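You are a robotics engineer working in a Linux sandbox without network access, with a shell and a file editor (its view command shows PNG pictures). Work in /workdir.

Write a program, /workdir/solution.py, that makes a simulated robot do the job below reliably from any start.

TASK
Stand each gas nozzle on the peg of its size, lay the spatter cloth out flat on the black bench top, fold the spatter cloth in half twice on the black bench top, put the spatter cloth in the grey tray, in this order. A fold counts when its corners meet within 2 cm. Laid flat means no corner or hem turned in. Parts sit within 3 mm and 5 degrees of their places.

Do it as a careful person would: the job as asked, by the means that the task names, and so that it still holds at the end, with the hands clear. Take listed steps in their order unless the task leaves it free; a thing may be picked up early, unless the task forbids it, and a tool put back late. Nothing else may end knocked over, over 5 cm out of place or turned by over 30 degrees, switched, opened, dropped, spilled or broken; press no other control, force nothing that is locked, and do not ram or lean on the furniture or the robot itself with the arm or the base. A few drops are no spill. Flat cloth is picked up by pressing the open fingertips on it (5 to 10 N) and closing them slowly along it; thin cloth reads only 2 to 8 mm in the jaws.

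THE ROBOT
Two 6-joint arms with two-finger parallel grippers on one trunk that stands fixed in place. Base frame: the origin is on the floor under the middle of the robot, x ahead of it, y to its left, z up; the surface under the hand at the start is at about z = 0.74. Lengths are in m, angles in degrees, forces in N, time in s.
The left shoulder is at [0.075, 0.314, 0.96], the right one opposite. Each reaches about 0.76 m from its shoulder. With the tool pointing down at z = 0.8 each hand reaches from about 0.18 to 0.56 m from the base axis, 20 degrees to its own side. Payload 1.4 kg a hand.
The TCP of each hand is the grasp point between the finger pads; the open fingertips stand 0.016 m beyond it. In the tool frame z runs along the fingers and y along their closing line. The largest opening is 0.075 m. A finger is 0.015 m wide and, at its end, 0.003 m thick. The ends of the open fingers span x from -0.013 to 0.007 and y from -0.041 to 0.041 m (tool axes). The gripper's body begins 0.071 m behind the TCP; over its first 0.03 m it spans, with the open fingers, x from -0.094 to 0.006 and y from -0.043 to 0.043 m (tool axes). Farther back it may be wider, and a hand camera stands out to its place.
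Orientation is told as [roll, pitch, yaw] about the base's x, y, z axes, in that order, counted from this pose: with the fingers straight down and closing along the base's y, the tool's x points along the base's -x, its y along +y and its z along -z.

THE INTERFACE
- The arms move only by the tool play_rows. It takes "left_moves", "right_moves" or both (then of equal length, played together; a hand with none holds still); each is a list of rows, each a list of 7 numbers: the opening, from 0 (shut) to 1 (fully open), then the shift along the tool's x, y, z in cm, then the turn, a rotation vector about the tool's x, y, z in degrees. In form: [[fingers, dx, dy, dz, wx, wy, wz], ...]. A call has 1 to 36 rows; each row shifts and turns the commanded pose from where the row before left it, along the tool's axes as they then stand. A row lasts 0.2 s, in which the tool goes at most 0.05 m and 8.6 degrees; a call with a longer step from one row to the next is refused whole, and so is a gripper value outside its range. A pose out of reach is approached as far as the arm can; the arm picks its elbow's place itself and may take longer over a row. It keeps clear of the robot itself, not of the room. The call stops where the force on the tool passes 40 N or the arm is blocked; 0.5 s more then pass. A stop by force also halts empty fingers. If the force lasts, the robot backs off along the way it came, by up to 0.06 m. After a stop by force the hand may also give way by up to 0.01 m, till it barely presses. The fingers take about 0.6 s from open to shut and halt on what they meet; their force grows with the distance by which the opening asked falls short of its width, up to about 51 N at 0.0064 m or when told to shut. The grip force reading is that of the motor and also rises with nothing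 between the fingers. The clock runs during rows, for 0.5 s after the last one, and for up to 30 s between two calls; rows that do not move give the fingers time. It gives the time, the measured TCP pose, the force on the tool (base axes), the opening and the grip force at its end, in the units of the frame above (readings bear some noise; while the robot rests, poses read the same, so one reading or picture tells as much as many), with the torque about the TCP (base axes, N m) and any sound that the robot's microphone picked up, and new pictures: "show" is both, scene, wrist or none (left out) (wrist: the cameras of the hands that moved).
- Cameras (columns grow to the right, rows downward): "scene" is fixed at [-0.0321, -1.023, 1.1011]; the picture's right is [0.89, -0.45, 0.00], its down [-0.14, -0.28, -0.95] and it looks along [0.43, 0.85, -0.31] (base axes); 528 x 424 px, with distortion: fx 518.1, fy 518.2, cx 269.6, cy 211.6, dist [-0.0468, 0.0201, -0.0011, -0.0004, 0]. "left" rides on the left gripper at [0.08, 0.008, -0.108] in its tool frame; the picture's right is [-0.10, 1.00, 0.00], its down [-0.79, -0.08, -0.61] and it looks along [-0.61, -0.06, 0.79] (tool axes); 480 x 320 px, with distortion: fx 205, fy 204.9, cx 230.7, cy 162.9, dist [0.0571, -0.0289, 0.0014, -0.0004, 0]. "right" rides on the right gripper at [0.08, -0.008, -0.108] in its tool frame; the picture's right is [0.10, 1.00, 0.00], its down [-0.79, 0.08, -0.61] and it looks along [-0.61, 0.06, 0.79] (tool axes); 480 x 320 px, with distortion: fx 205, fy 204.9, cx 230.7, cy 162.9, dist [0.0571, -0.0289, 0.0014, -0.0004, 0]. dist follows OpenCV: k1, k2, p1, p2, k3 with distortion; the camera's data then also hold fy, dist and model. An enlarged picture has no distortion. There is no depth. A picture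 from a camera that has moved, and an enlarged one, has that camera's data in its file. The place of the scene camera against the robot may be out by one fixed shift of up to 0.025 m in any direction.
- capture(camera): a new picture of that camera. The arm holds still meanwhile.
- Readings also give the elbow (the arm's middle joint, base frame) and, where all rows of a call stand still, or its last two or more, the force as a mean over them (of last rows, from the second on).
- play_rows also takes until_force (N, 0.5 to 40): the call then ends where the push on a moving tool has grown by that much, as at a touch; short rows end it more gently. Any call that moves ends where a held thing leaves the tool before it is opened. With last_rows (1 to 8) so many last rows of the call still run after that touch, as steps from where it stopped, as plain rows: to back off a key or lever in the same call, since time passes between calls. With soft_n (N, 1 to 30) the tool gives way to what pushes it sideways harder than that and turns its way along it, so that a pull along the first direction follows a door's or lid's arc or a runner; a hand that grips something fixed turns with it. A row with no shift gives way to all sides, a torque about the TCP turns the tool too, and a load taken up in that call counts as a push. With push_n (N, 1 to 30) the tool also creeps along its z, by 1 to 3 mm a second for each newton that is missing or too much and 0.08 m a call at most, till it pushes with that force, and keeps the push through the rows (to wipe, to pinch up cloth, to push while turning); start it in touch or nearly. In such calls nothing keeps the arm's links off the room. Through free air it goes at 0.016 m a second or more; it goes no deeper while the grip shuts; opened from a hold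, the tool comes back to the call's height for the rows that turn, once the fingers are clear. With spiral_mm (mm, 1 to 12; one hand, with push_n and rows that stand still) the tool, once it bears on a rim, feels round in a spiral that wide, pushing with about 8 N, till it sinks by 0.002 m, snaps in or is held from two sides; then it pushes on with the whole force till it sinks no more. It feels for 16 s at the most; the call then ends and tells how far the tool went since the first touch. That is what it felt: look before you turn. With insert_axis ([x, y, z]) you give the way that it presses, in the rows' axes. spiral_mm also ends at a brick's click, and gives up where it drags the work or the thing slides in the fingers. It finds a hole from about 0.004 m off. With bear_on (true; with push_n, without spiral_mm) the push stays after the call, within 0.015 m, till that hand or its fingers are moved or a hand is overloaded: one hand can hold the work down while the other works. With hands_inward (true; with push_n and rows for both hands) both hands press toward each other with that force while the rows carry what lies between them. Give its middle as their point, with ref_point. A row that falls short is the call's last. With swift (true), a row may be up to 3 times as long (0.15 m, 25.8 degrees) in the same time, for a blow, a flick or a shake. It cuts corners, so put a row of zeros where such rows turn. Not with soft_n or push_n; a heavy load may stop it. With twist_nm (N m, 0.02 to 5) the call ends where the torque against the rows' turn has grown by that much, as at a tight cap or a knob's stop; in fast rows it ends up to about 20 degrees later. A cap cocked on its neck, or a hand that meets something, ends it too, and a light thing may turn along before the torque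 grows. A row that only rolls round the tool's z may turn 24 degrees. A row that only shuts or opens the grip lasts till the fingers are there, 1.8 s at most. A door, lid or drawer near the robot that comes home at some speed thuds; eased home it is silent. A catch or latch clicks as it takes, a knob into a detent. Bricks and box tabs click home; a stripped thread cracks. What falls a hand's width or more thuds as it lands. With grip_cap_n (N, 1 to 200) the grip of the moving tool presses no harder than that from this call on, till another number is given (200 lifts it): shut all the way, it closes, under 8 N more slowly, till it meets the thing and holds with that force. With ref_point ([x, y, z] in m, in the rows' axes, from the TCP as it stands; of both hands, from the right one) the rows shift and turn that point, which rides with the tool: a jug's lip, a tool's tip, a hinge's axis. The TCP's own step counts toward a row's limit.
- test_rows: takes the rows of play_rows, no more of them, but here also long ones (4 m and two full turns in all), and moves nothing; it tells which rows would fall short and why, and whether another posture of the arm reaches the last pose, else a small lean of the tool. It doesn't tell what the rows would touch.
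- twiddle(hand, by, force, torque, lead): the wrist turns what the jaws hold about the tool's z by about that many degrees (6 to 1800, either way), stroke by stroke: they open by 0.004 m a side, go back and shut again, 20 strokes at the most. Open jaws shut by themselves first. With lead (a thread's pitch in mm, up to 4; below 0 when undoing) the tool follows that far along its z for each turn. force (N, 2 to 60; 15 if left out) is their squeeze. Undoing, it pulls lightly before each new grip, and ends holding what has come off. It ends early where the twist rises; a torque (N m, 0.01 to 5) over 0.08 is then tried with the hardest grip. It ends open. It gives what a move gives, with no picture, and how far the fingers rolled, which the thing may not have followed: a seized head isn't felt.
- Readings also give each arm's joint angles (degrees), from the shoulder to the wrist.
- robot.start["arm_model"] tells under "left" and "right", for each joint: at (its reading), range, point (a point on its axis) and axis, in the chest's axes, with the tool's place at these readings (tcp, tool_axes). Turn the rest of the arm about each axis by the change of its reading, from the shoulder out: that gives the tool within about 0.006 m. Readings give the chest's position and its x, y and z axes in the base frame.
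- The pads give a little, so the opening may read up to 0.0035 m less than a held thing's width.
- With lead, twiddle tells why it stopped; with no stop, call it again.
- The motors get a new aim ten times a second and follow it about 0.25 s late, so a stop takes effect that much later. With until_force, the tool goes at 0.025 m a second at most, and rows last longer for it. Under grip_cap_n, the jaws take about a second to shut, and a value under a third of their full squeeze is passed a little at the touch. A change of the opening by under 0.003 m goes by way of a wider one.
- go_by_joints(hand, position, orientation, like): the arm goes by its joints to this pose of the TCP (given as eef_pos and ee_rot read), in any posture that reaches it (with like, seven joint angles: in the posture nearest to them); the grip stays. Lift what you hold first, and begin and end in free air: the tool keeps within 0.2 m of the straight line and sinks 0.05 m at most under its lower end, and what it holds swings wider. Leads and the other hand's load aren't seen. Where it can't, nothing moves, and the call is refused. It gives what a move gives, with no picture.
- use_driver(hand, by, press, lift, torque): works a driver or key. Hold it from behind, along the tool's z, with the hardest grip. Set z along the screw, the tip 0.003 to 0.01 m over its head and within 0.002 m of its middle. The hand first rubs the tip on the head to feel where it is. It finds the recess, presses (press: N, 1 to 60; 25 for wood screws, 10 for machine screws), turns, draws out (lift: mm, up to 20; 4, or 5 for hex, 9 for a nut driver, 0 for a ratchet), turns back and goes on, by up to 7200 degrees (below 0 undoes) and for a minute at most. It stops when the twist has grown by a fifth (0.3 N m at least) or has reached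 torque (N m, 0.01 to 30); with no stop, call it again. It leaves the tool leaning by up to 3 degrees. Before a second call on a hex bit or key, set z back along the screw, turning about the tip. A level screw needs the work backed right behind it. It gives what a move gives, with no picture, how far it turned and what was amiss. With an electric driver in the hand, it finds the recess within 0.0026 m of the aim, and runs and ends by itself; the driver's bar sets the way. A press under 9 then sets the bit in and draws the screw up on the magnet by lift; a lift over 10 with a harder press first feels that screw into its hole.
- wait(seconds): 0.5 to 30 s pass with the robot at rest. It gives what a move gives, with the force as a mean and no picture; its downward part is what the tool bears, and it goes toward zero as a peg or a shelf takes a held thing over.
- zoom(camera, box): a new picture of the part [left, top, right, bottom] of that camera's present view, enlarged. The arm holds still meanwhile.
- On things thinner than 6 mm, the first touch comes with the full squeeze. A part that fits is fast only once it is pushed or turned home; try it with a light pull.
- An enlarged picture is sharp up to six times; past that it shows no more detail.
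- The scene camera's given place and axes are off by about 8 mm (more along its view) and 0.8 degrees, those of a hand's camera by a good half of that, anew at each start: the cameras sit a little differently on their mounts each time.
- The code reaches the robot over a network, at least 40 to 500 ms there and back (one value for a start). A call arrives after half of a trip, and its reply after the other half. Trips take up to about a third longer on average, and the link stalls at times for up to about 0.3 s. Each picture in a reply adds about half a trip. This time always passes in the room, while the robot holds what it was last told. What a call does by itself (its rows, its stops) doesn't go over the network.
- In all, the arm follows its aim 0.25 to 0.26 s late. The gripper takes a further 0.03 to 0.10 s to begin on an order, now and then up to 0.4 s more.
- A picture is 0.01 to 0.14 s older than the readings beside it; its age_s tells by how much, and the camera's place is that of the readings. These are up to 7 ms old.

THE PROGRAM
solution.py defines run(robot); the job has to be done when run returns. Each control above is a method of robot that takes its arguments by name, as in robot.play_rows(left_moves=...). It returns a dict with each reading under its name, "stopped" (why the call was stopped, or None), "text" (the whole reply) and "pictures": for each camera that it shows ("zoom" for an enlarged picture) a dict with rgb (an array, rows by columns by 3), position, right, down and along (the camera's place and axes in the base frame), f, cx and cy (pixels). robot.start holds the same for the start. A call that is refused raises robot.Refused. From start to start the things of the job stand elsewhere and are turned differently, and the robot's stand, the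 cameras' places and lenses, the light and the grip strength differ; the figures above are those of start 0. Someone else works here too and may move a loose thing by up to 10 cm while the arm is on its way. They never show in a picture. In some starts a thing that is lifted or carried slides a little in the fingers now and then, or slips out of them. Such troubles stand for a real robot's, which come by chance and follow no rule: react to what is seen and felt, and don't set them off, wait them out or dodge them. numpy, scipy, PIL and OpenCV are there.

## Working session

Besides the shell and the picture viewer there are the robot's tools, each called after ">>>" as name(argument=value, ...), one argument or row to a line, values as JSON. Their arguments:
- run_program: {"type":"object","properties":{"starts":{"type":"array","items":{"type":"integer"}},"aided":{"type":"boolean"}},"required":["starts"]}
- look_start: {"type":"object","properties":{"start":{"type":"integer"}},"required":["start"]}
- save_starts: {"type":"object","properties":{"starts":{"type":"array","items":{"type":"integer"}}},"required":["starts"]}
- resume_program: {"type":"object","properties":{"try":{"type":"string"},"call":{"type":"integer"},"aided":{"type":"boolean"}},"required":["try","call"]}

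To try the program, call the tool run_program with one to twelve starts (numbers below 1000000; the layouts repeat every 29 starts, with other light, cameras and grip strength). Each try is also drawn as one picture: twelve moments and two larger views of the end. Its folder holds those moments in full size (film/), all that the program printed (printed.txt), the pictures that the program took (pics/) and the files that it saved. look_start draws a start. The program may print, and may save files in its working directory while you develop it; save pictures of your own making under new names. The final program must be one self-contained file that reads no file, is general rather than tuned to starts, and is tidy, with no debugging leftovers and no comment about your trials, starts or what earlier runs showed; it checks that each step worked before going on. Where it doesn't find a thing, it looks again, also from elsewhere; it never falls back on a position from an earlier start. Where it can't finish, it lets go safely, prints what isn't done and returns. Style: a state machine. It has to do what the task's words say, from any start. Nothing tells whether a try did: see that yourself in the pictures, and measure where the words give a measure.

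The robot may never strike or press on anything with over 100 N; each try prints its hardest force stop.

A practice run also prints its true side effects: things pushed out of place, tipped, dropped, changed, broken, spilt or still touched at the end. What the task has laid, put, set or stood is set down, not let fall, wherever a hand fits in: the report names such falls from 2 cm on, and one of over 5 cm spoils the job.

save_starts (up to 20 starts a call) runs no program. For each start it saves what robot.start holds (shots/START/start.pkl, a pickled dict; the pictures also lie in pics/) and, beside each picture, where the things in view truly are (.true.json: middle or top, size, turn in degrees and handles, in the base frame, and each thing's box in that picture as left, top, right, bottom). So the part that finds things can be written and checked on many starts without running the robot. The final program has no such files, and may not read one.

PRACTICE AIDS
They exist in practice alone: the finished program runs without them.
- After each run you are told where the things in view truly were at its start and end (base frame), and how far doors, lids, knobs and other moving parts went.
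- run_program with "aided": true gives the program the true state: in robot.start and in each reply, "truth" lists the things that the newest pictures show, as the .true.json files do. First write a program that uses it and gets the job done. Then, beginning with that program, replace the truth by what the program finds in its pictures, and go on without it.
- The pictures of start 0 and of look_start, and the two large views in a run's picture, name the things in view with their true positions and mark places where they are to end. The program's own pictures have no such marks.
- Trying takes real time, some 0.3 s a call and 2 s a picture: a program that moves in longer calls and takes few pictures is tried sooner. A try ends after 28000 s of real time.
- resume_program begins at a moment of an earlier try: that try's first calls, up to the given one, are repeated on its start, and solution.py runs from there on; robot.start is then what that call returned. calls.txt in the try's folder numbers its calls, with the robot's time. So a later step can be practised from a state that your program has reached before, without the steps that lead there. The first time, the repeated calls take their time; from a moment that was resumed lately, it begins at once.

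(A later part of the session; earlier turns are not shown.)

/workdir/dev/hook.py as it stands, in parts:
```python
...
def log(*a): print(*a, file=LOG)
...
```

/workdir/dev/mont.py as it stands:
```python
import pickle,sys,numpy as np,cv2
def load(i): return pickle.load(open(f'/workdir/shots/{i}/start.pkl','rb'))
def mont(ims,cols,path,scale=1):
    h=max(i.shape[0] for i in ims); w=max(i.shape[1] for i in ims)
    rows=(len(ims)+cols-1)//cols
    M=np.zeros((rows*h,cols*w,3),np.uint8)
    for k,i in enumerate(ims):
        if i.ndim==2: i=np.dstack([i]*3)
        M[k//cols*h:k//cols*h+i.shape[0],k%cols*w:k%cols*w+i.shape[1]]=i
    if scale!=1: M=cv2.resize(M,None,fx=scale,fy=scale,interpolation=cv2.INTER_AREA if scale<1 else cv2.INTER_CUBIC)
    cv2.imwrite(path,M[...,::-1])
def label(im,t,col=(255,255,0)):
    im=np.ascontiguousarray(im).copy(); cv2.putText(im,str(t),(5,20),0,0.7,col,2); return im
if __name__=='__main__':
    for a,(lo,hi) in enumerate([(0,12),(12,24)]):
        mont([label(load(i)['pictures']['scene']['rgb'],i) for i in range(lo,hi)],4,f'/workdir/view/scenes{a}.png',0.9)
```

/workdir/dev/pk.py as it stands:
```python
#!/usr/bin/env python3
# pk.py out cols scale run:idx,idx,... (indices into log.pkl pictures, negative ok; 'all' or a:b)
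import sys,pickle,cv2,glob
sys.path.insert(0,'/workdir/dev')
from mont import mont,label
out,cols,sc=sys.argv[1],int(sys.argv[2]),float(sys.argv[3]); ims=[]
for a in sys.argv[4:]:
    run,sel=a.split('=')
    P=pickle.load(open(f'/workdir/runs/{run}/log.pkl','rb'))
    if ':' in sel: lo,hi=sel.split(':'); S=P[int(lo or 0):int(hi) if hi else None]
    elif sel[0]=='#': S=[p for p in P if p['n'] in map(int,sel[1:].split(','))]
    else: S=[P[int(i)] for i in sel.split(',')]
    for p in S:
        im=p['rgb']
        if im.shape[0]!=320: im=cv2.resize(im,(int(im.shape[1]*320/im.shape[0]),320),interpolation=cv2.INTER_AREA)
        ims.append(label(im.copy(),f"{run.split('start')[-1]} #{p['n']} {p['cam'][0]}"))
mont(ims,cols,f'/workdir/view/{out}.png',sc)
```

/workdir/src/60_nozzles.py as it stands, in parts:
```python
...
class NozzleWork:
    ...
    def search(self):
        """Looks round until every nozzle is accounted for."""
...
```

View /workdir/view/a.png

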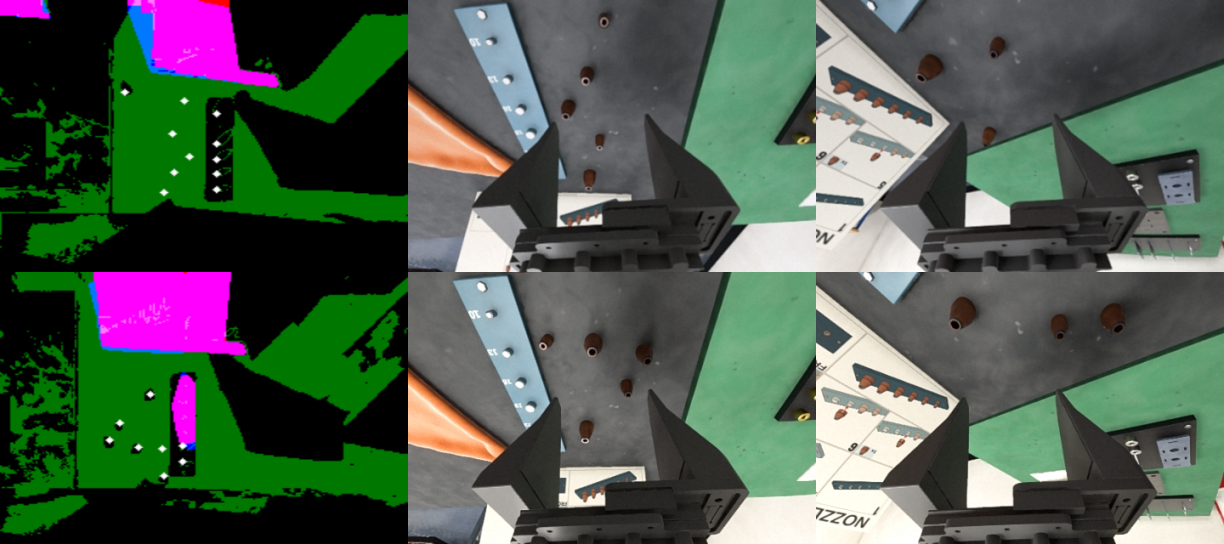

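```bash
cd /workdir; python - <<'P'
import pickle,re
for k in (30,34,42,46,43,39):
    L=open(f'runs/095_start{k}/log.txt').read().split('\n')
    idx=[i for i,l in enumerate(L) if 'pinched M' in l]
    i=idx[0]; j=max(n for n in range(i) if ' zoom ' in L[n])
    print(k, L[j][:20])
    for l in L[j+3:i]:
        if 'play_rows' in l: print('  ',re.sub(r"t=\S+ play_rows \{'right_moves': (\d+)\} \| r",r'\1',l)[:120])
        elif 'tips off' in l: print(l)
P
python - <<'P'
import pickle
for k,a,b in ((36,545,635),(30,548,570),(42,612,635),(46,624,645),(34,546,566)):
    P=pickle.load(open(f'/workdir/runs/095_start{k}/log.pkl','rb'))
    print(k,[(p['n'],p['cam'][0]+('z' if p['box'] else '')) for p in P if a<=p['n']<=b])
P
```

```text
30 #550 t=667.6 zoom {'
   #553 1 [0.4893, -0.1701, 0.7707] [9.1, -0.5, -13.8] F[-0.3, -0.6, 1.4] w0.0582 0.0
   #554 12 [0.4887, -0.1716, 0.7581] [8.2, -0.3, -13.8] F[-1.9, 0.7, 13.4] w0.0579 0.1
   #555 3 [0.4888, -0.1716, 0.7579] [7.9, 0.0, -13.8] F[-1.7, 1.4, 12.0] w0.0579 0.1
   #556 3 [0.4887, -0.1714, 0.7576] [7.2, -0.2, -13.7] F[-1.6, 0.9, 12.9] w0.0579 0.1
   #557 3 [0.489, -0.1717, 0.7577] [6.9, 0.0, -13.9] F[-1.1, 0.1, 11.1] w0.0579 0.2
   #558 3 [0.4889, -0.1717, 0.7573] [6.1, -0.2, -13.7] F[-0.9, 1.2, 11.1] w0.0579 0.1
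   #559 3 [0.4892, -0.1714, 0.757] [5.6, -0.1, -13.8] F[-1.7, 0.5, 11.8] w0.0579 0.1
   #560 3 [0.4892, -0.1713, 0.7567] [4.8, -0.3, -13.8] F[-1.4, 0.3, 10.3] w0.0579 0.0
   #561 3 [0.4889, -0.1713, 0.7558] [3.8, -0.1, -13.7] F[0.4, 0.6, 13.1] w0.0579 0.2
   #562 15 [0.4892, -0.1657, 0.7582] [3.8, 1.6, -14.0] F[-1.4, -4.5, 16.8] w0.0069 21.4
   #563 3 [0.4953, -0.152, 0.7658] [6.7, 0.3, -14.0] F[1.4, -0.1, 7.3] w0.003 52.3
   tips off [[4, 17, 7]]
34 #548 t=750.8 zoom {'
   #551 1 [0.4766, -0.2493, 0.7728] [8.8, -0.8, -9.7] F[0.9, -1.6, 0.8] w0.0585 0.1
   #552 12 [0.4765, -0.2498, 0.7578] [7.8, -0.6, -9.4] F[-0.5, 0.7, 13.4] w0.0581 0.0
   #553 3 [0.4766, -0.2496, 0.7576] [7.5, -0.5, -9.4] F[-0.9, -0.1, 13.1] w0.0581 0.0
   #554 3 [0.4765, -0.2499, 0.7571] [6.6, -0.3, -9.5] F[-1.2, 1.0, 12.7] w0.0581 0.0
   #555 3 [0.4766, -0.2497, 0.7568] [6.0, -0.4, -9.5] F[0.5, 1.0, 13.0] w0.0581 0.1
   #556 3 [0.4766, -0.2493, 0.7567] [5.3, -0.6, -9.4] F[0.0, 0.9, 11.0] w0.0581 0.0
   #557 3 [0.4765, -0.2493, 0.7564] [4.8, -0.7, -9.4] F[-0.5, 1.4, 11.8] w0.0581 0.0
   #558 3 [0.4768, -0.2493, 0.7558] [3.9, -0.5, -9.3] F[-0.5, 1.5, 12.3] w0.0581 0.2
   #559 3 [0.4768, -0.2491, 0.7556] [3.3, -0.7, -9.3] F[-0.8, 1.6, 10.9] w0.0583 0.1
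   #560 15 [0.4762, -0.2378, 0.7557] [4.4, 0.6, -9.5] F[1.0, -2.8, 12.4] w0.0127 46.0
   #561 3 [0.4759, -0.2292, 0.7585] [5.7, 0.4, -9.2] F[2.1, -0.5, 3.1] w0.0125 44.8
   tips off [[-2, 19, 1]]
42 #614 t=855.4 zoom {'
   #617 1 [0.4928, -0.0681, 0.7731] [9.3, 0.5, -13.8] F[1.8, 1.3, -0.5] w0.0581 0.1
   #618 12 [0.4902, -0.0715, 0.7595] [8.9, 0.6, -13.7] F[0.2, -0.5, 14.2] w0.0578 0.1
   #619 3 [0.4902, -0.071, 0.7593] [8.4, 0.9, -13.6] F[-1.2, -0.1, 13.5] w0.0578 0.1
   #620 3 [0.49, -0.0708, 0.7589] [7.7, 0.7, -13.6] F[-0.9, -0.3, 14.7] w0.0578 0.0
   #621 3 [0.4901, -0.0706, 0.7587] [7.1, 0.7, -13.6] F[-0.9, 0.7, 13.7] w0.0578 0.1
   #622 3 [0.4901, -0.0706, 0.7585] [6.7, 0.6, -13.6] F[-1.4, 0.4, 12.2] w0.0578 0.1
   #623 3 [0.4902, -0.0704, 0.7582] [6.2, 0.6, -13.6] F[-0.9, 0.7, 13.4] w0.0578 0.0
   #624 3 [0.4904, -0.0704, 0.7578] [5.2, 0.6, -13.6] F[-0.4, 0.4, 13.9] w0.0578 0.0
   #625 3 [0.4907, -0.0703, 0.7576] [4.5, 0.5, -13.7] F[-0.9, 0.3, 12.7] w0.0578 0.0
   #626 15 [0.4906, -0.0656, 0.7578] [4.2, 1.9, -13.7] F[-0.4, -3.7, 13.4] w0.0034 50.4
   #627 3 [0.4923, -0.0526, 0.7609] [6.5, 1.6, -13.7] F[0.8, -1.1, 2.4] w0.0034 51.3
   tips off [[-1, 16, 2]]
46 #626 t=821.1 zoom {'
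   #629 1 [0.4308, -0.2589, 0.7689] [8.4, -0.4, -2.8] F[2.9, -1.0, -1.5] w0.0581 0.0
   #630 12 [0.4343, -0.2605, 0.7582] [7.9, -1.6, -2.6] F[-0.4, 0.3, 12.0] w0.0578 0.1
   #631 3 [0.4343, -0.2603, 0.758] [7.6, -1.4, -2.5] F[0.2, 0.6, 10.1] w0.0578 0.0
   #632 3 [0.4343, -0.2604, 0.7576] [6.8, -1.4, -2.5] F[0.1, 1.4, 14.7] w0.0578 0.1
   #633 3 [0.4343, -0.2602, 0.7572] [6.0, -1.4, -2.5] F[-1.0, 1.5, 14.1] w0.0578 0.0
   #634 3 [0.434, -0.26, 0.7569] [5.2, -1.5, -2.4] F[-0.5, 1.3, 13.5] w0.0578 0.1
   #635 3 [0.4339, -0.2597, 0.7565] [4.5, -1.5, -2.2] F[-0.9, 1.9, 14.0] w0.0578 0.0
   #636 3 [0.4339, -0.2597, 0.7565] [4.3, -1.6, -2.3] F[0.6, 1.0, 13.7] w0.0578 0.0
   #637 3 [0.434, -0.2595, 0.7562] [3.6, -1.4, -2.3] F[0.2, 0.9, 13.0] w0.0578 0.2
   #638 15 [0.4312, -0.2476, 0.7557] [4.2, -0.5, -2.5] F[-0.6, -3.1, 15.5] w0.006 17.3
   #639 3 [0.4301, -0.2403, 0.7582] [5.2, -0.3, -2.6] F[-0.5, -1.5, 2.7] w0.0036 51.9
   tips off [[-4, 18, 1]]
43 #668 t=855.1 zoom {'
   #671 1 [0.4402, -0.1874, 0.7741] [10.6, 2.3, -15.3] F[-1.2, -0.6, 0.8] w0.0585 0.1
   #672 12 [0.4419, -0.1887, 0.76] [9.5, 1.7, -15.2] F[-0.5, 1.2, 14.2] w0.058 0.0
   #673 3 [0.4419, -0.1887, 0.7597] [9.0, 1.7, -15.3] F[-2.1, 1.6, 12.4] w0.058 0.1
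   #674 3 [0.442, -0.1884, 0.7591] [8.6, 1.7, -15.3] F[-1.5, 0.7, 12.3] w0.058 0.2
   #675 3 [0.4421, -0.1882, 0.7587] [7.8, 1.6, -15.3] F[0.8, 1.2, 13.6] w0.058 0.1
   #676 3 [0.442, -0.1881, 0.7584] [7.2, 1.7, -15.3] F[-1.0, 0.5, 13.2] w0.058 0.0
   #677 3 [0.442, -0.1879, 0.7581] [6.7, 1.4, -15.4] F[-1.1, 1.6, 13.2] w0.058 0.1
   #678 3 [0.442, -0.1878, 0.7579] [6.3, 1.5, -15.4] F[-2.0, 1.3, 12.5] w0.058 0.1
   #679 3 [0.4421, -0.1876, 0.7574] [5.5, 1.4, -15.4] F[-0.7, 1.4, 11.8] w0.058 0.1
   #680 15 [0.4437, -0.1776, 0.7579] [5.6, 1.9, -15.4] F[-0.9, -2.0, 11.7] w0.0117 51.0
   #681 3 [0.4437, -0.1681, 0.7608] [8.0, 2.6, -15.5] F[2.7, 0.0, 1.4] w0.0112 48.9
   tips off [[2, 17, 1]]
39 #623 t=917.7 zoom {'
   #626 1 [0.5275, -0.2401, 0.7653] [7.4, -2.2, -5.7] F[0.8, 0.4, 1.1] w0.0576 0.0
   #627 12 [0.5278, -0.2416, 0.7583] [7.0, -1.9, -5.4] F[-1.5, 1.1, 14.8] w0.0574 0.1
   #628 3 [0.5277, -0.241, 0.7583] [6.9, -2.0, -5.3] F[0.4, 1.1, 15.5] w0.0574 0.0
   #629 3 [0.5278, -0.24, 0.7583] [6.4, -2.1, -5.1] F[0.0, 0.6, 12.3] w0.0576 0.0
   #630 3 [0.5281, -0.2403, 0.7579] [5.6, -1.9, -5.4] F[-2.2, -0.3, 11.7] w0.0576 0.0
   #631 3 [0.528, -0.2403, 0.7578] [5.3, -2.0, -5.2] F[-1.7, 1.0, 12.3] w0.0576 0.1
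   #632 3 [0.5283, -0.2407, 0.7576] [4.6, -2.1, -5.1] F[0.2, 1.9, 12.1] w0.0576 0.2
   #633 3 [0.5286, -0.2407, 0.7573] [3.8, -2.0, -5.3] F[-1.7, 0.9, 10.9] w0.0576 0.0
   #634 3 [0.5283, -0.2411, 0.7571] [3.5, -1.9, -5.2] F[-0.5, 0.6, 14.4] w0.0576 0.1
   #635 15 [0.5302, -0.2304, 0.7562] [4.1, -1.4, -5.6] F[-2.3, -3.6, 13.4] w0.0124 50.5
   #636 3 [0.5323, -0.2237, 0.7591] [5.3, -2.0, -5.5] F[2.3, -1.0, -0.1] w0.0118 46.1
   tips off [[3, 16, 7]]
36 [(559, 'l'), (560, 's'), (562, 'lz'), (563, 'rz'), (574, 'l'), (575, 'r'), (577, 'l'), (578, 'r'), (581, 'l'), (582, 's'), (585, 's'), (591, 'r'), (628, 'lz'), (631, 'r'), (632, 's'), (634, 'r')]
30 [(548, 's'), (550, 'rz'), (564, 'r'), (565, 's'), (569, 'r')]
42 [(612, 's'), (614, 'rz'), (628, 'r'), (629, 's'), (633, 'r')]
46 [(624, 's'), (626, 'rz'), (640, 'r'), (641, 's'), (645, 'r')]
34 [(546, 's'), (548, 'rz'), (562, 'r'), (563, 's'), (565, 'r'), (566, 's')]
```

```bash
cd /workdir; python - <<'P'
import pickle,re,glob
for f in sorted(glob.glob('runs/089_*/log.txt')+glob.glob('runs/095_*/log.txt')):
    L=open(f).read().split('\n')
    for i in [i for i,l in enumerate(L) if 'pinched M' in l]:
        j=max(n for n in range(i) if ' zoom ' in L[n]); R=[]
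        for l in L[j+4:i]:
            m=re.search(r"moves': (\d+)\} \| r (\[.*?\]) (\[.*?\]) F(\[.*?\]) w(\S+)",l)
            if m: R.append((int(m[1]),eval(m[2]),eval(m[3]),eval(m[4]),float(m[5])))
        c=[n for n,r in enumerate(R) if r[0]>=14][0]; a,b,e=R[c-1],R[c],R[-1]
        t=[l for l in L[j:i] if 'tips off' in l][0][11:]
        print(f[5:8],f[14:16],'n',c-1,'roll',R[0][2][0],a[2][0],b[2][0],'z',a[1][2],'dz',round((b[1][2]-a[1][2])*1e3,1),'dy',round((b[1][1]-a[1][1])*1e3),round((e[1][1]-a[1][1])*1e3),'F',a[3][2],b[3][1:],'w',b[4],e[4],t,'OK' if e[4]>.008 else '--')
P
python dev/pk.py a 4 0.68 '095_start30=#550,564' '095_start42=#614,628' '095_start46=#626,640' '095_start34=#548,562' '095_start36=#559,577,591,631'
```

```text
089 29 n 7 roll 8.3 4.6 4.3 z 0.7572 dz 0.0 dy 9 18 F 12.6 [-3.1, 15.0] w 0.0115 0.0096  [[0, 16, 6]] OK
089 31 n 7 roll 7.9 3.9 3.6 z 0.757 dz 0.4 dy 8 16 F 14.1 [-4.5, 15.4] w 0.0123 0.0109  [[2, 15, 4]] OK
089 35 n 7 roll 9.5 5.1 5.6 z 0.7561 dz 0.2 dy 12 20 F 10.9 [-3.4, 13.0] w 0.0124 0.0119  [[-6, 17, 1]] OK
089 37 n 7 roll 6.3 1.8 3.5 z 0.7563 dz -0.2 dy 12 19 F 14.0 [-2.2, 11.6] w 0.0033 0.0033  [[-8, 18, 3]] --
089 37 n 2 roll 1.3 0.4 5.9 z 0.7553 dz 5.6 dy 22 26 F 13.1 [-2.3, 14.6] w 0.0037 0.0033  [[6, 27, 9]] --
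089 37 n 4 roll 1.1 -0.3 2.4 z 0.7548 dz 3.6 dy 12 23 F 13.7 [-4.6, 15.7] w 0.0067 0.0041  [[-2, 22, 10]] --
089 41 n 7 roll 9.5 4.9 5.5 z 0.7566 dz 0.1 dy 7 16 F 12.1 [-3.5, 15.4] w 0.014 0.0135  [[0, 14, -1]] OK
089 47 n 7 roll 10.0 5.4 5.6 z 0.7561 dz 0.2 dy 10 19 F 12.7 [-3.0, 16.5] w 0.0037 0.0034  [[-7, 18, -1]] --
089 47 n 2 roll 4.8 4.3 7.5 z 0.7558 dz 0.7 dy 13 19 F 12.9 [-3.9, 14.0] w 0.0121 0.0118  [[-5, 17, -1]] OK
089 49 n 7 roll 9.6 5.7 6.1 z 0.7585 dz 0.6 dy 12 19 F 10.5 [-3.3, 14.3] w 0.0072 0.0056  [[-2, 17, 4]] --
089 49 n 1 roll 4.6 4.3 7.8 z 0.7578 dz 2.0 dy 17 22 F 13.8 [-4.4, 17.1] w 0.0085 0.0066  [[2, 22, 6]] --
089 49 n 2 roll 4.2 3.9 6.5 z 0.7576 dz 1.1 dy 13 18 F 13.0 [-3.6, 15.7] w 0.0123 0.0118  [[0, 18, 3]] OK
089 52 n 7 roll 9.1 4.5 4.6 z 0.7566 dz 0.7 dy 6 16 F 12.9 [-3.6, 13.9] w 0.0117 0.0108  [[-9, 13, -2]] OK
095 30 n 7 roll 8.2 3.8 3.8 z 0.7558 dz 2.4 dy 6 19 F 13.1 [-4.5, 16.8] w 0.0069 0.003  [[4, 17, 7]] --
095 30 n 0 roll 2.7 2.7 7.2 z 0.7556 dz 2.1 dy 12 25 F 13.4 [-2.8, 13.7] w 0.0063 0.0027  [[0, 24, 8]] --
095 30 n 2 roll 1.5 2.5 10.0 z 0.7558 dz 0.2 dy 16 18 F 13.7 [-1.9, 13.4] w 0.0033 0.0027  [[15, 17, 0]] --
095 30 n 3 roll 4.7 3.1 5.7 z 0.7556 dz 0.6 dy 10 15 F 13.6 [-3.1, 14.7] w 0.0036 0.0024  [[11, 14, 0]] --
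095 32 n 7 roll 9.2 4.9 5.2 z 0.7563 dz 0.6 dy 8 17 F 13.4 [-3.6, 16.3] w 0.0143 0.014  [[-4, 16, 2]] OK
095 34 n 7 roll 7.8 3.3 4.4 z 0.7556 dz 0.1 dy 11 20 F 10.9 [-2.8, 12.4] w 0.0127 0.0125  [[-2, 19, 1]] OK
095 39 n 7 roll 7.0 3.5 4.1 z 0.7571 dz -0.9 dy 11 17 F 14.4 [-3.6, 13.4] w 0.0124 0.0118  [[3, 16, 7]] OK
095 42 n 7 roll 8.9 4.5 4.2 z 0.7576 dz 0.2 dy 5 18 F 12.7 [-3.7, 13.4] w 0.0034 0.0034  [[-1, 16, 2]] --
095 42 n 0 roll 2.5 2.5 6.2 z 0.7571 dz 0.6 dy 11 19 F 14.1 [-4.1, 13.7] w 0.0053 0.0049  [[5, 16, 2]] --
095 42 n 3 roll 1.0 2.6 9.3 z 0.7569 dz -0.1 dy 14 19 F 13.9 [-3.1, 13.3] w 0.0122 0.0118  [[6, 20, 1]] OK
095 43 n 7 roll 9.5 5.5 5.6 z 0.7574 dz 0.5 dy 10 19 F 11.8 [-2.0, 11.7] w 0.0117 0.0112  [[2, 17, 1]] OK
095 46 n 7 roll 7.9 3.6 4.2 z 0.7562 dz -0.5 dy 12 19 F 13.0 [-3.1, 15.5] w 0.006 0.0036  [[-4, 18, 1]] --
095 46 n 0 roll 1.8 1.8 6.8 z 0.7554 dz 0.9 dy 18 23 F 11.5 [-2.6, 13.4] w 0.0077 0.0036  [[1, 24, 7]] --
095 46 n 3 roll 0.3 1.7 8.8 z 0.7555 dz -0.3 dy 16 20 F 13.1 [-3.9, 14.4] w 0.012 0.0115  [[-3, 22, 0]] OK
```

View /workdir/view/a.png

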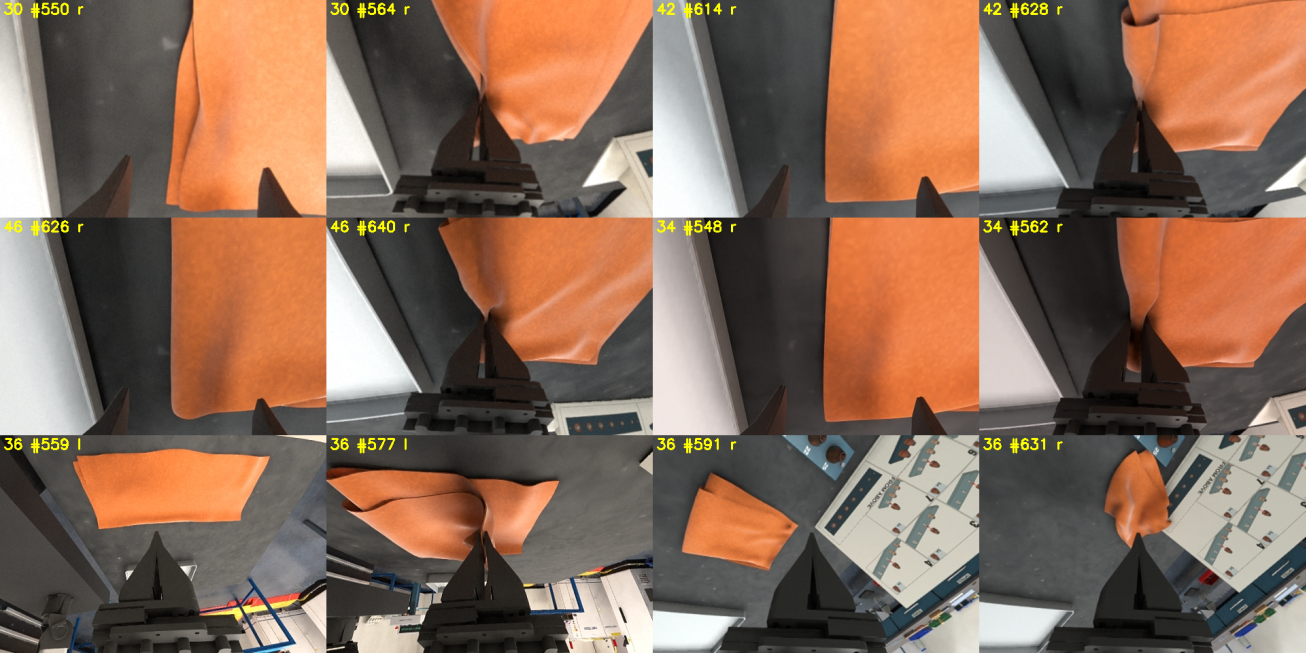

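```bash
cd /workdir; sed -n '/^#585 /,/^#628 /p' runs/095_start36/log.txt | grep -vE "^#5(8[6-9]|9[0-4])" | sed -E "s/t=\S+ play_rows //; s/'//g" | cut -c1-250 | awk 'NR<22 || NR%3==0' ; echo; sed -n '/^#500 /,/^#548 /p' runs/095_start30/log.txt | grep -E "seen|corners|q M|out of reach" | cut -c1-330| head -12; sed -n '/^class Outline/,/^def /p' src/25_cloth.py | sed -n '1,75p'; python - <<'P'
import pickle
P=pickle.load(open(f'/workdir/runs/095_start30/log.pkl','rb'))
print([(p['n'],p['cam'][0]+('z' if p['box'] else '')) for p in P if 390<=p['n']<=550])
P
```

```text
#585 t=829.0 capture {camera: scene}
#585 f2 max 30 0-1 [-11, 8] 3-2 [2, 4] 0-3 [-25, -2] 1-2 [-12, -6] 0.28 23
   corners [[501, 23, 763], [512, 15, 741], [524, 21, 744], [526, 25, 746]]
#585 f2 y0 M30 [-11,8,23][14,10,6][12,6,4] 2.9/5.0
#595 {right_moves: 7} | r [0.3217, -0.153, 0.7551] [5.3, -24.9, 85.1] F[-0.8, -0.2, 8.9] w0.0 41.5
#596 {left_moves: 1} | l [0.4285, -0.0485, 0.8166] [-0.6, -27.4, -92.6] F[-1.0, 0.7, 0.7] w0.0 42.2
#597 {left_moves: 3} | l [0.4263, -0.048, 0.773] [-0.8, -27.2, -92.6] F[-2.4, 2.3, 0.8] w0.0 42.7
#598 {left_moves: 1} | l [0.4261, -0.0474, 0.77] [-1.1, -27.0, -92.4] F[-3.9, 2.0, 0.2] w0.0 42.5
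#599 {left_moves: 7} | l [0.425, -0.0458, 0.7607] [-1.7, -26.4, -92.1] F[-0.8, 0.1, 3.8] w0.0 42.3
#600 {left_moves: 3} | l [0.4525, -0.0299, 0.7612] [-0.7, -27.6, -92.3] F[-1.8, 0.1, 0.5] w0.0 42.3
#601 {left_moves: 4} | l [0.4784, -0.0058, 0.7603] [-0.8, -26.8, -92.5] F[-3.5, 0.6, 1.4] w0.0 42.1
#602 {left_moves: 3} | l [0.5031, 0.0168, 0.76] [-0.9, -27.0, -92.5] F[-3.8, 0.3, 2.1] w0.0 42.0
#603 {left_moves: 3} | l [0.5307, 0.037, 0.76] [-1.6, -27.1, -92.4] F[-4.6, 1.4, 2.0] w0.0 42.3
#604 {left_moves: 3} | l [0.5331, 0.038, 0.7619] [-1.5, -27.0, -92.4] F[-1.6, -0.1, -0.5] w0.0 42.1
#605 {left_moves: 6} | l [0.5326, 0.0406, 0.8421] [1.0, -27.7, -93.4] F[3.7, -1.2, 0.3] w0.0 42.3
#606 {left_moves: 6} | l [0.432, -0.048, 0.8333] [0.6, -28.2, -93.5] F[-2.4, 1.9, -0.5] w0.0 42.3
#607 {left_moves: 5} | l [0.4273, -0.0472, 0.7729] [-0.9, -26.9, -92.0] F[-2.4, 1.9, 1.0] w0.0 42.2
#608 {left_moves: 1} | l [0.4271, -0.0471, 0.772] [-0.8, -26.9, -92.3] F[-0.4, 0.1, 0.9] w0.0 42.2
#609 {left_moves: 7} | l [0.4273, -0.0473, 0.7611] [-0.9, -26.8, -92.3] F[0.2, 0.1, 2.6] w0.0 42.0
#610 {left_moves: 3} | l [0.4473, -0.0317, 0.7606] [-1.3, -27.3, -92.5] F[-3.5, 1.3, 1.8] w0.0 42.1
#611 {left_moves: 4} | l [0.4802, -0.0045, 0.7607] [-0.9, -26.9, -92.8] F[-1.2, -0.4, 1.5] w0.0 42.2
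#614 {left_moves: 3} | l [0.5308, 0.037, 0.7631] [-1.2, -27.2, -92.4] F[0.7, -1.1, -0.4] w0.0 42.4
#617 {left_moves: 4} | l [0.4274, -0.0459, 0.7712] [-1.0, -26.7, -92.4] F[-2.4, 1.7, 0.8] w0.0 41.9
#620 {left_moves: 3} | l [0.4463, -0.0302, 0.7575] [-2.2, -27.7, -92.0] F[-2.5, 0.3, 0.4] w0.0 42.5
#623 {left_moves: 3} | l [0.5293, 0.0373, 0.7566] [-1.0, -26.6, -92.5] F[-4.6, 0.3, 1.3] w0.0 42.5
#626 {right_moves: 3} | r [0.323, -0.1496, 0.7584] [5.2, -25.8, 85.2] F[-0.5, -0.6, -1.4] w0.0 42.1

   corners [[578, 14, 751], [563, 19, 741], [573, 15, 742], [583, 18, 744]]
  seen [197,209,180,223]b11
q M20 [15,4,11][17,10,4][11,2,2] s[197,209,180,223]b11 turn_t
#505 t=602.2 play_rows {'left_moves': 16, 'right_moves': 16} | l [0.5302, 0.0224, 0.8546] [7.1, -18.6, -55.5] F[-1.2, 1.1, 0.8] w0.0 37.2 | r [0.3611, -0.0276, 0.853] [1.7, 0.6, -49.4] F[-1.6, -1.1, 1.2] w0.0 38.9 {'left hand out of reach, approached as far as the arm can': 'row 15 (row 15: the arm would meet the other arm; shor
#506 t=603.0 play_rows {'left_moves': 1, 'right_moves': 1} | l [0.5297, 0.0205, 0.847] [6.8, -18.2, -55.5] F[-4.4, 2.3, 0.5] w0.0 36.8 | r [0.3619, -0.0145, 0.8184] [2.2, 0.6, -48.2] F[-1.4, -0.7, 0.9] w0.0 39.1 {'left hand out of reach, approached as far as the arm can': 'row 1 (row 1: the arm would meet the other arm; short by
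#507 t=603.8 play_rows {'left_moves': 1, 'right_moves': 1} | l [0.5265, 0.012, 0.8317] [6.8, -17.3, -55.8] F[-4.9, 4.4, -0.6] w0.0 37.1 | r [0.3595, -0.0163, 0.8171] [1.0, 0.7, -48.7] F[-2.0, -0.9, 0.2] w0.0 38.9 {'left hand out of reach, approached as far as the arm can': 'row 1 (row 1: the arm would meet the other arm; short b
#508 t=604.6 play_rows {'left_moves': 4, 'right_moves': 4} | l [0.5264, 0.0118, 0.832] [6.7, -17.3, -55.8] F[-2.1, 1.9, -0.7] w0.0 37.2 | r [0.3614, -0.0146, 0.8102] [1.8, 0.7, -48.7] F[-0.8, 0.4, 0.2] w0.0 39.1 {'left hand out of reach, approached as far as the arm can': 'row 1 (row 1: the arm would meet the other arm; short by
#509 t=605.6 play_rows {'left_moves': 4, 'right_moves': 4} | l [0.5273, 0.0091, 0.8159] [6.9, -17.7, -55.9] F[-0.8, 0.3, 0.3] w0.0 37.1 | r [0.36, -0.0149, 0.7917] [1.4, 0.7, -48.5] F[0.3, -0.3, 1.1] w0.0 38.6 {'left hand out of reach, approached as far as the arm can': 'row 2 (row 2: the arm would meet the other arm; short by 0
#510 t=606.6 play_rows {'left_moves': 7, 'right_moves': 7} | l [0.5252, 0.0099, 0.7988] [6.6, -17.1, -55.9] F[0.5, -0.6, 1.0] w0.0 36.7 | r [0.3575, -0.0181, 0.7767] [0.8, 0.4, -48.5] F[0.6, -1.0, 1.1] w0.0 38.8 {'left hand out of reach, approached as far as the arm can': 'row 2 (row 2: the arm would meet the other arm; short by
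   corners [[546, -24, 749], [532, -20, 741], [541, -24, 742], [552, -22, 744]]
  seen [219,179,222,193]b10
q M20 [5,-14,9][10,-17,4][2,-10,2] s[219,179,222,193]b10 turn_t
class Outline:
    """The cloth's outline on the bench, from views of one camera."""

    GRID = Grid((0.05, -0.85), (0.95, 0.6), 0.002)

    def __init__(self, views, z=BENCH + 0.002):
        cloth, seen = np.zeros((2, *self.GRID.shape), bool)
        for view in views:
            mask = np.zeros_like(view.hidden)
            cv2.drawContours(mask, [patch[:, None] for patch in cloth_patches(view, z)], -1, 1, -1)
            mask, shown = view.from_above(mask, self.GRID, z)
            cloth |= shown & (mask > 0)
            seen |= shown
        _, labels, boxes, _ = cv2.connectedComponentsWithStats(
            cv2.dilate(cloth.astype(np.uint8), np.ones((25, 25))))
        self.found = len(boxes) > 1
        if not self.found:
            return
        cloth &= labels == 1 + boxes[1:, 4].argmax()
        points = self.GRID.place(np.argwhere(cloth)).astype(np.float32)
        self.hull = cv2.convexHull(points)[:, 0].astype(float)
        self.area = cv2.contourArea(self.hull.astype(np.float32))
        edges = np.vstack([cloth_edges(view, z) for view in views])
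        low, high = self.hull.min(0) - 0.01, self.hull.max(0) + 0.01
        self.edges = edges[((edges > low) & (edges < high)).all(1)]
        blind = cv2.dilate((~seen).astype(np.uint8), np.ones((7, 7)))
        self.whole = not blind[tuple(self.GRID.cell(self.polygon()).round().astype(int).T)].any()

    def polygon(self):
        return cv2.approxPolyDP(self.hull.astype(np.float32), 0.012, True)[:, 0].astype(float)

    def lengthways(self, yaw):
        """The heading of the outline's longer axis, as near as may be to this yaw."""
        _, size, angle = cv2.minAreaRect(self.hull.astype(np.float32))
        return yaw + wrapped(angle + 90 * (size[1] > size[0]) - yaw, 180)

    def corners(self, yaw=0.0):
        """Near left, near right, far right and far left corner as seen along about this yaw."""
        middle, size, angle = cv2.minAreaRect(self.hull.astype(np.float32))
        quarters = round((yaw - angle) / 90)
        box = rectangle(middle, angle + 90 * quarters, *(size[::-1] if quarters % 2 else size))
        corners = []
        for k, (sideways, lengthways) in enumerate([(1, 3), (0, 2), (3, 1), (2, 0)]):
            guess = Corner(box[k], [unit(box[sideways] - box[k]), unit(box[lengthways] - box[k])])
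            corner = guess.on_outline(self.edges, 0.07, (0.025, 0.09))
            if corner is None:
                gaps = np.linalg.norm(self.hull - guess.p, axis=1)
                guess.p, guess.blunt = self.hull[gaps.argmin()], float(gaps.min())
            corners.append(corner or guess)
        return corners

    def vertex_pairs(self, least, most):
        """Pairs of the outline's vertices so far apart, as corners of a hem that would join them."""
        polygon, middle = self.polygon(), self.hull.mean(0)
        for first, second in itertools.combinations(polygon, 2):
            if least < length(second - first) < most:
                way = unit(second - first)
                inward = across(way) * np.sign(across(way) @ (middle - first))
                yield Corner(first, [way, inward]), Corner(second, [-way, inward])

    def whole_hems(self):
        """The long hems that lie out with both their corners, each with a measure of its flaws."""
        hems = []
        for guesses in self.vertex_pairs(LONG - 0.07, LONG + 0.04):
            ends = [guess.on_outline(self.edges, 0.03, (0.01, 0.07)) for guess in guesses]
            if None in ends or ((self.hull - guesses[0].p) @ guesses[0].ways[1]).min() < -0.04:
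                continue
            skew = max(abs(wrapped(heading(way) - heading(guessed)))
                       for end, guess in zip(ends, guesses) for way, guessed in zip(end.ways, guess.ways))
            flaw = (max(0.0, LONG - length(ends[0].p - ends[1].p)) + skew / 1500
                    + max(end.blunt for end in ends))
            if skew < 30 and flaw < 0.08:
                hems.append((flaw, sorted(ends, key=lambda end: -end.p[1])))
        return hems

[(390, 's'), (392, 'l'), (408, 'l'), (409, 's'), (416, 'l'), (417, 's'), (423, 'l'), (428, 'l'), (429, 's'), (431, 'lz'), (432, 'rz'), (445, 'l'), (446, 'r'), (448, 'l'), (449, 'r'), (452, 'l'), (453, 's'), (456, 's'), (460, 'r'), (497, 'lz'), (501, 'r'), (503, 'r'), (504, 's'), (521, 'r'), (523, 'r'), (525, 'r'), (527, 'r'), (529, 'r'), (530, 's'), (545, 'r'), (547, 'r'), (548, 's'), (550, 'rz')]
```

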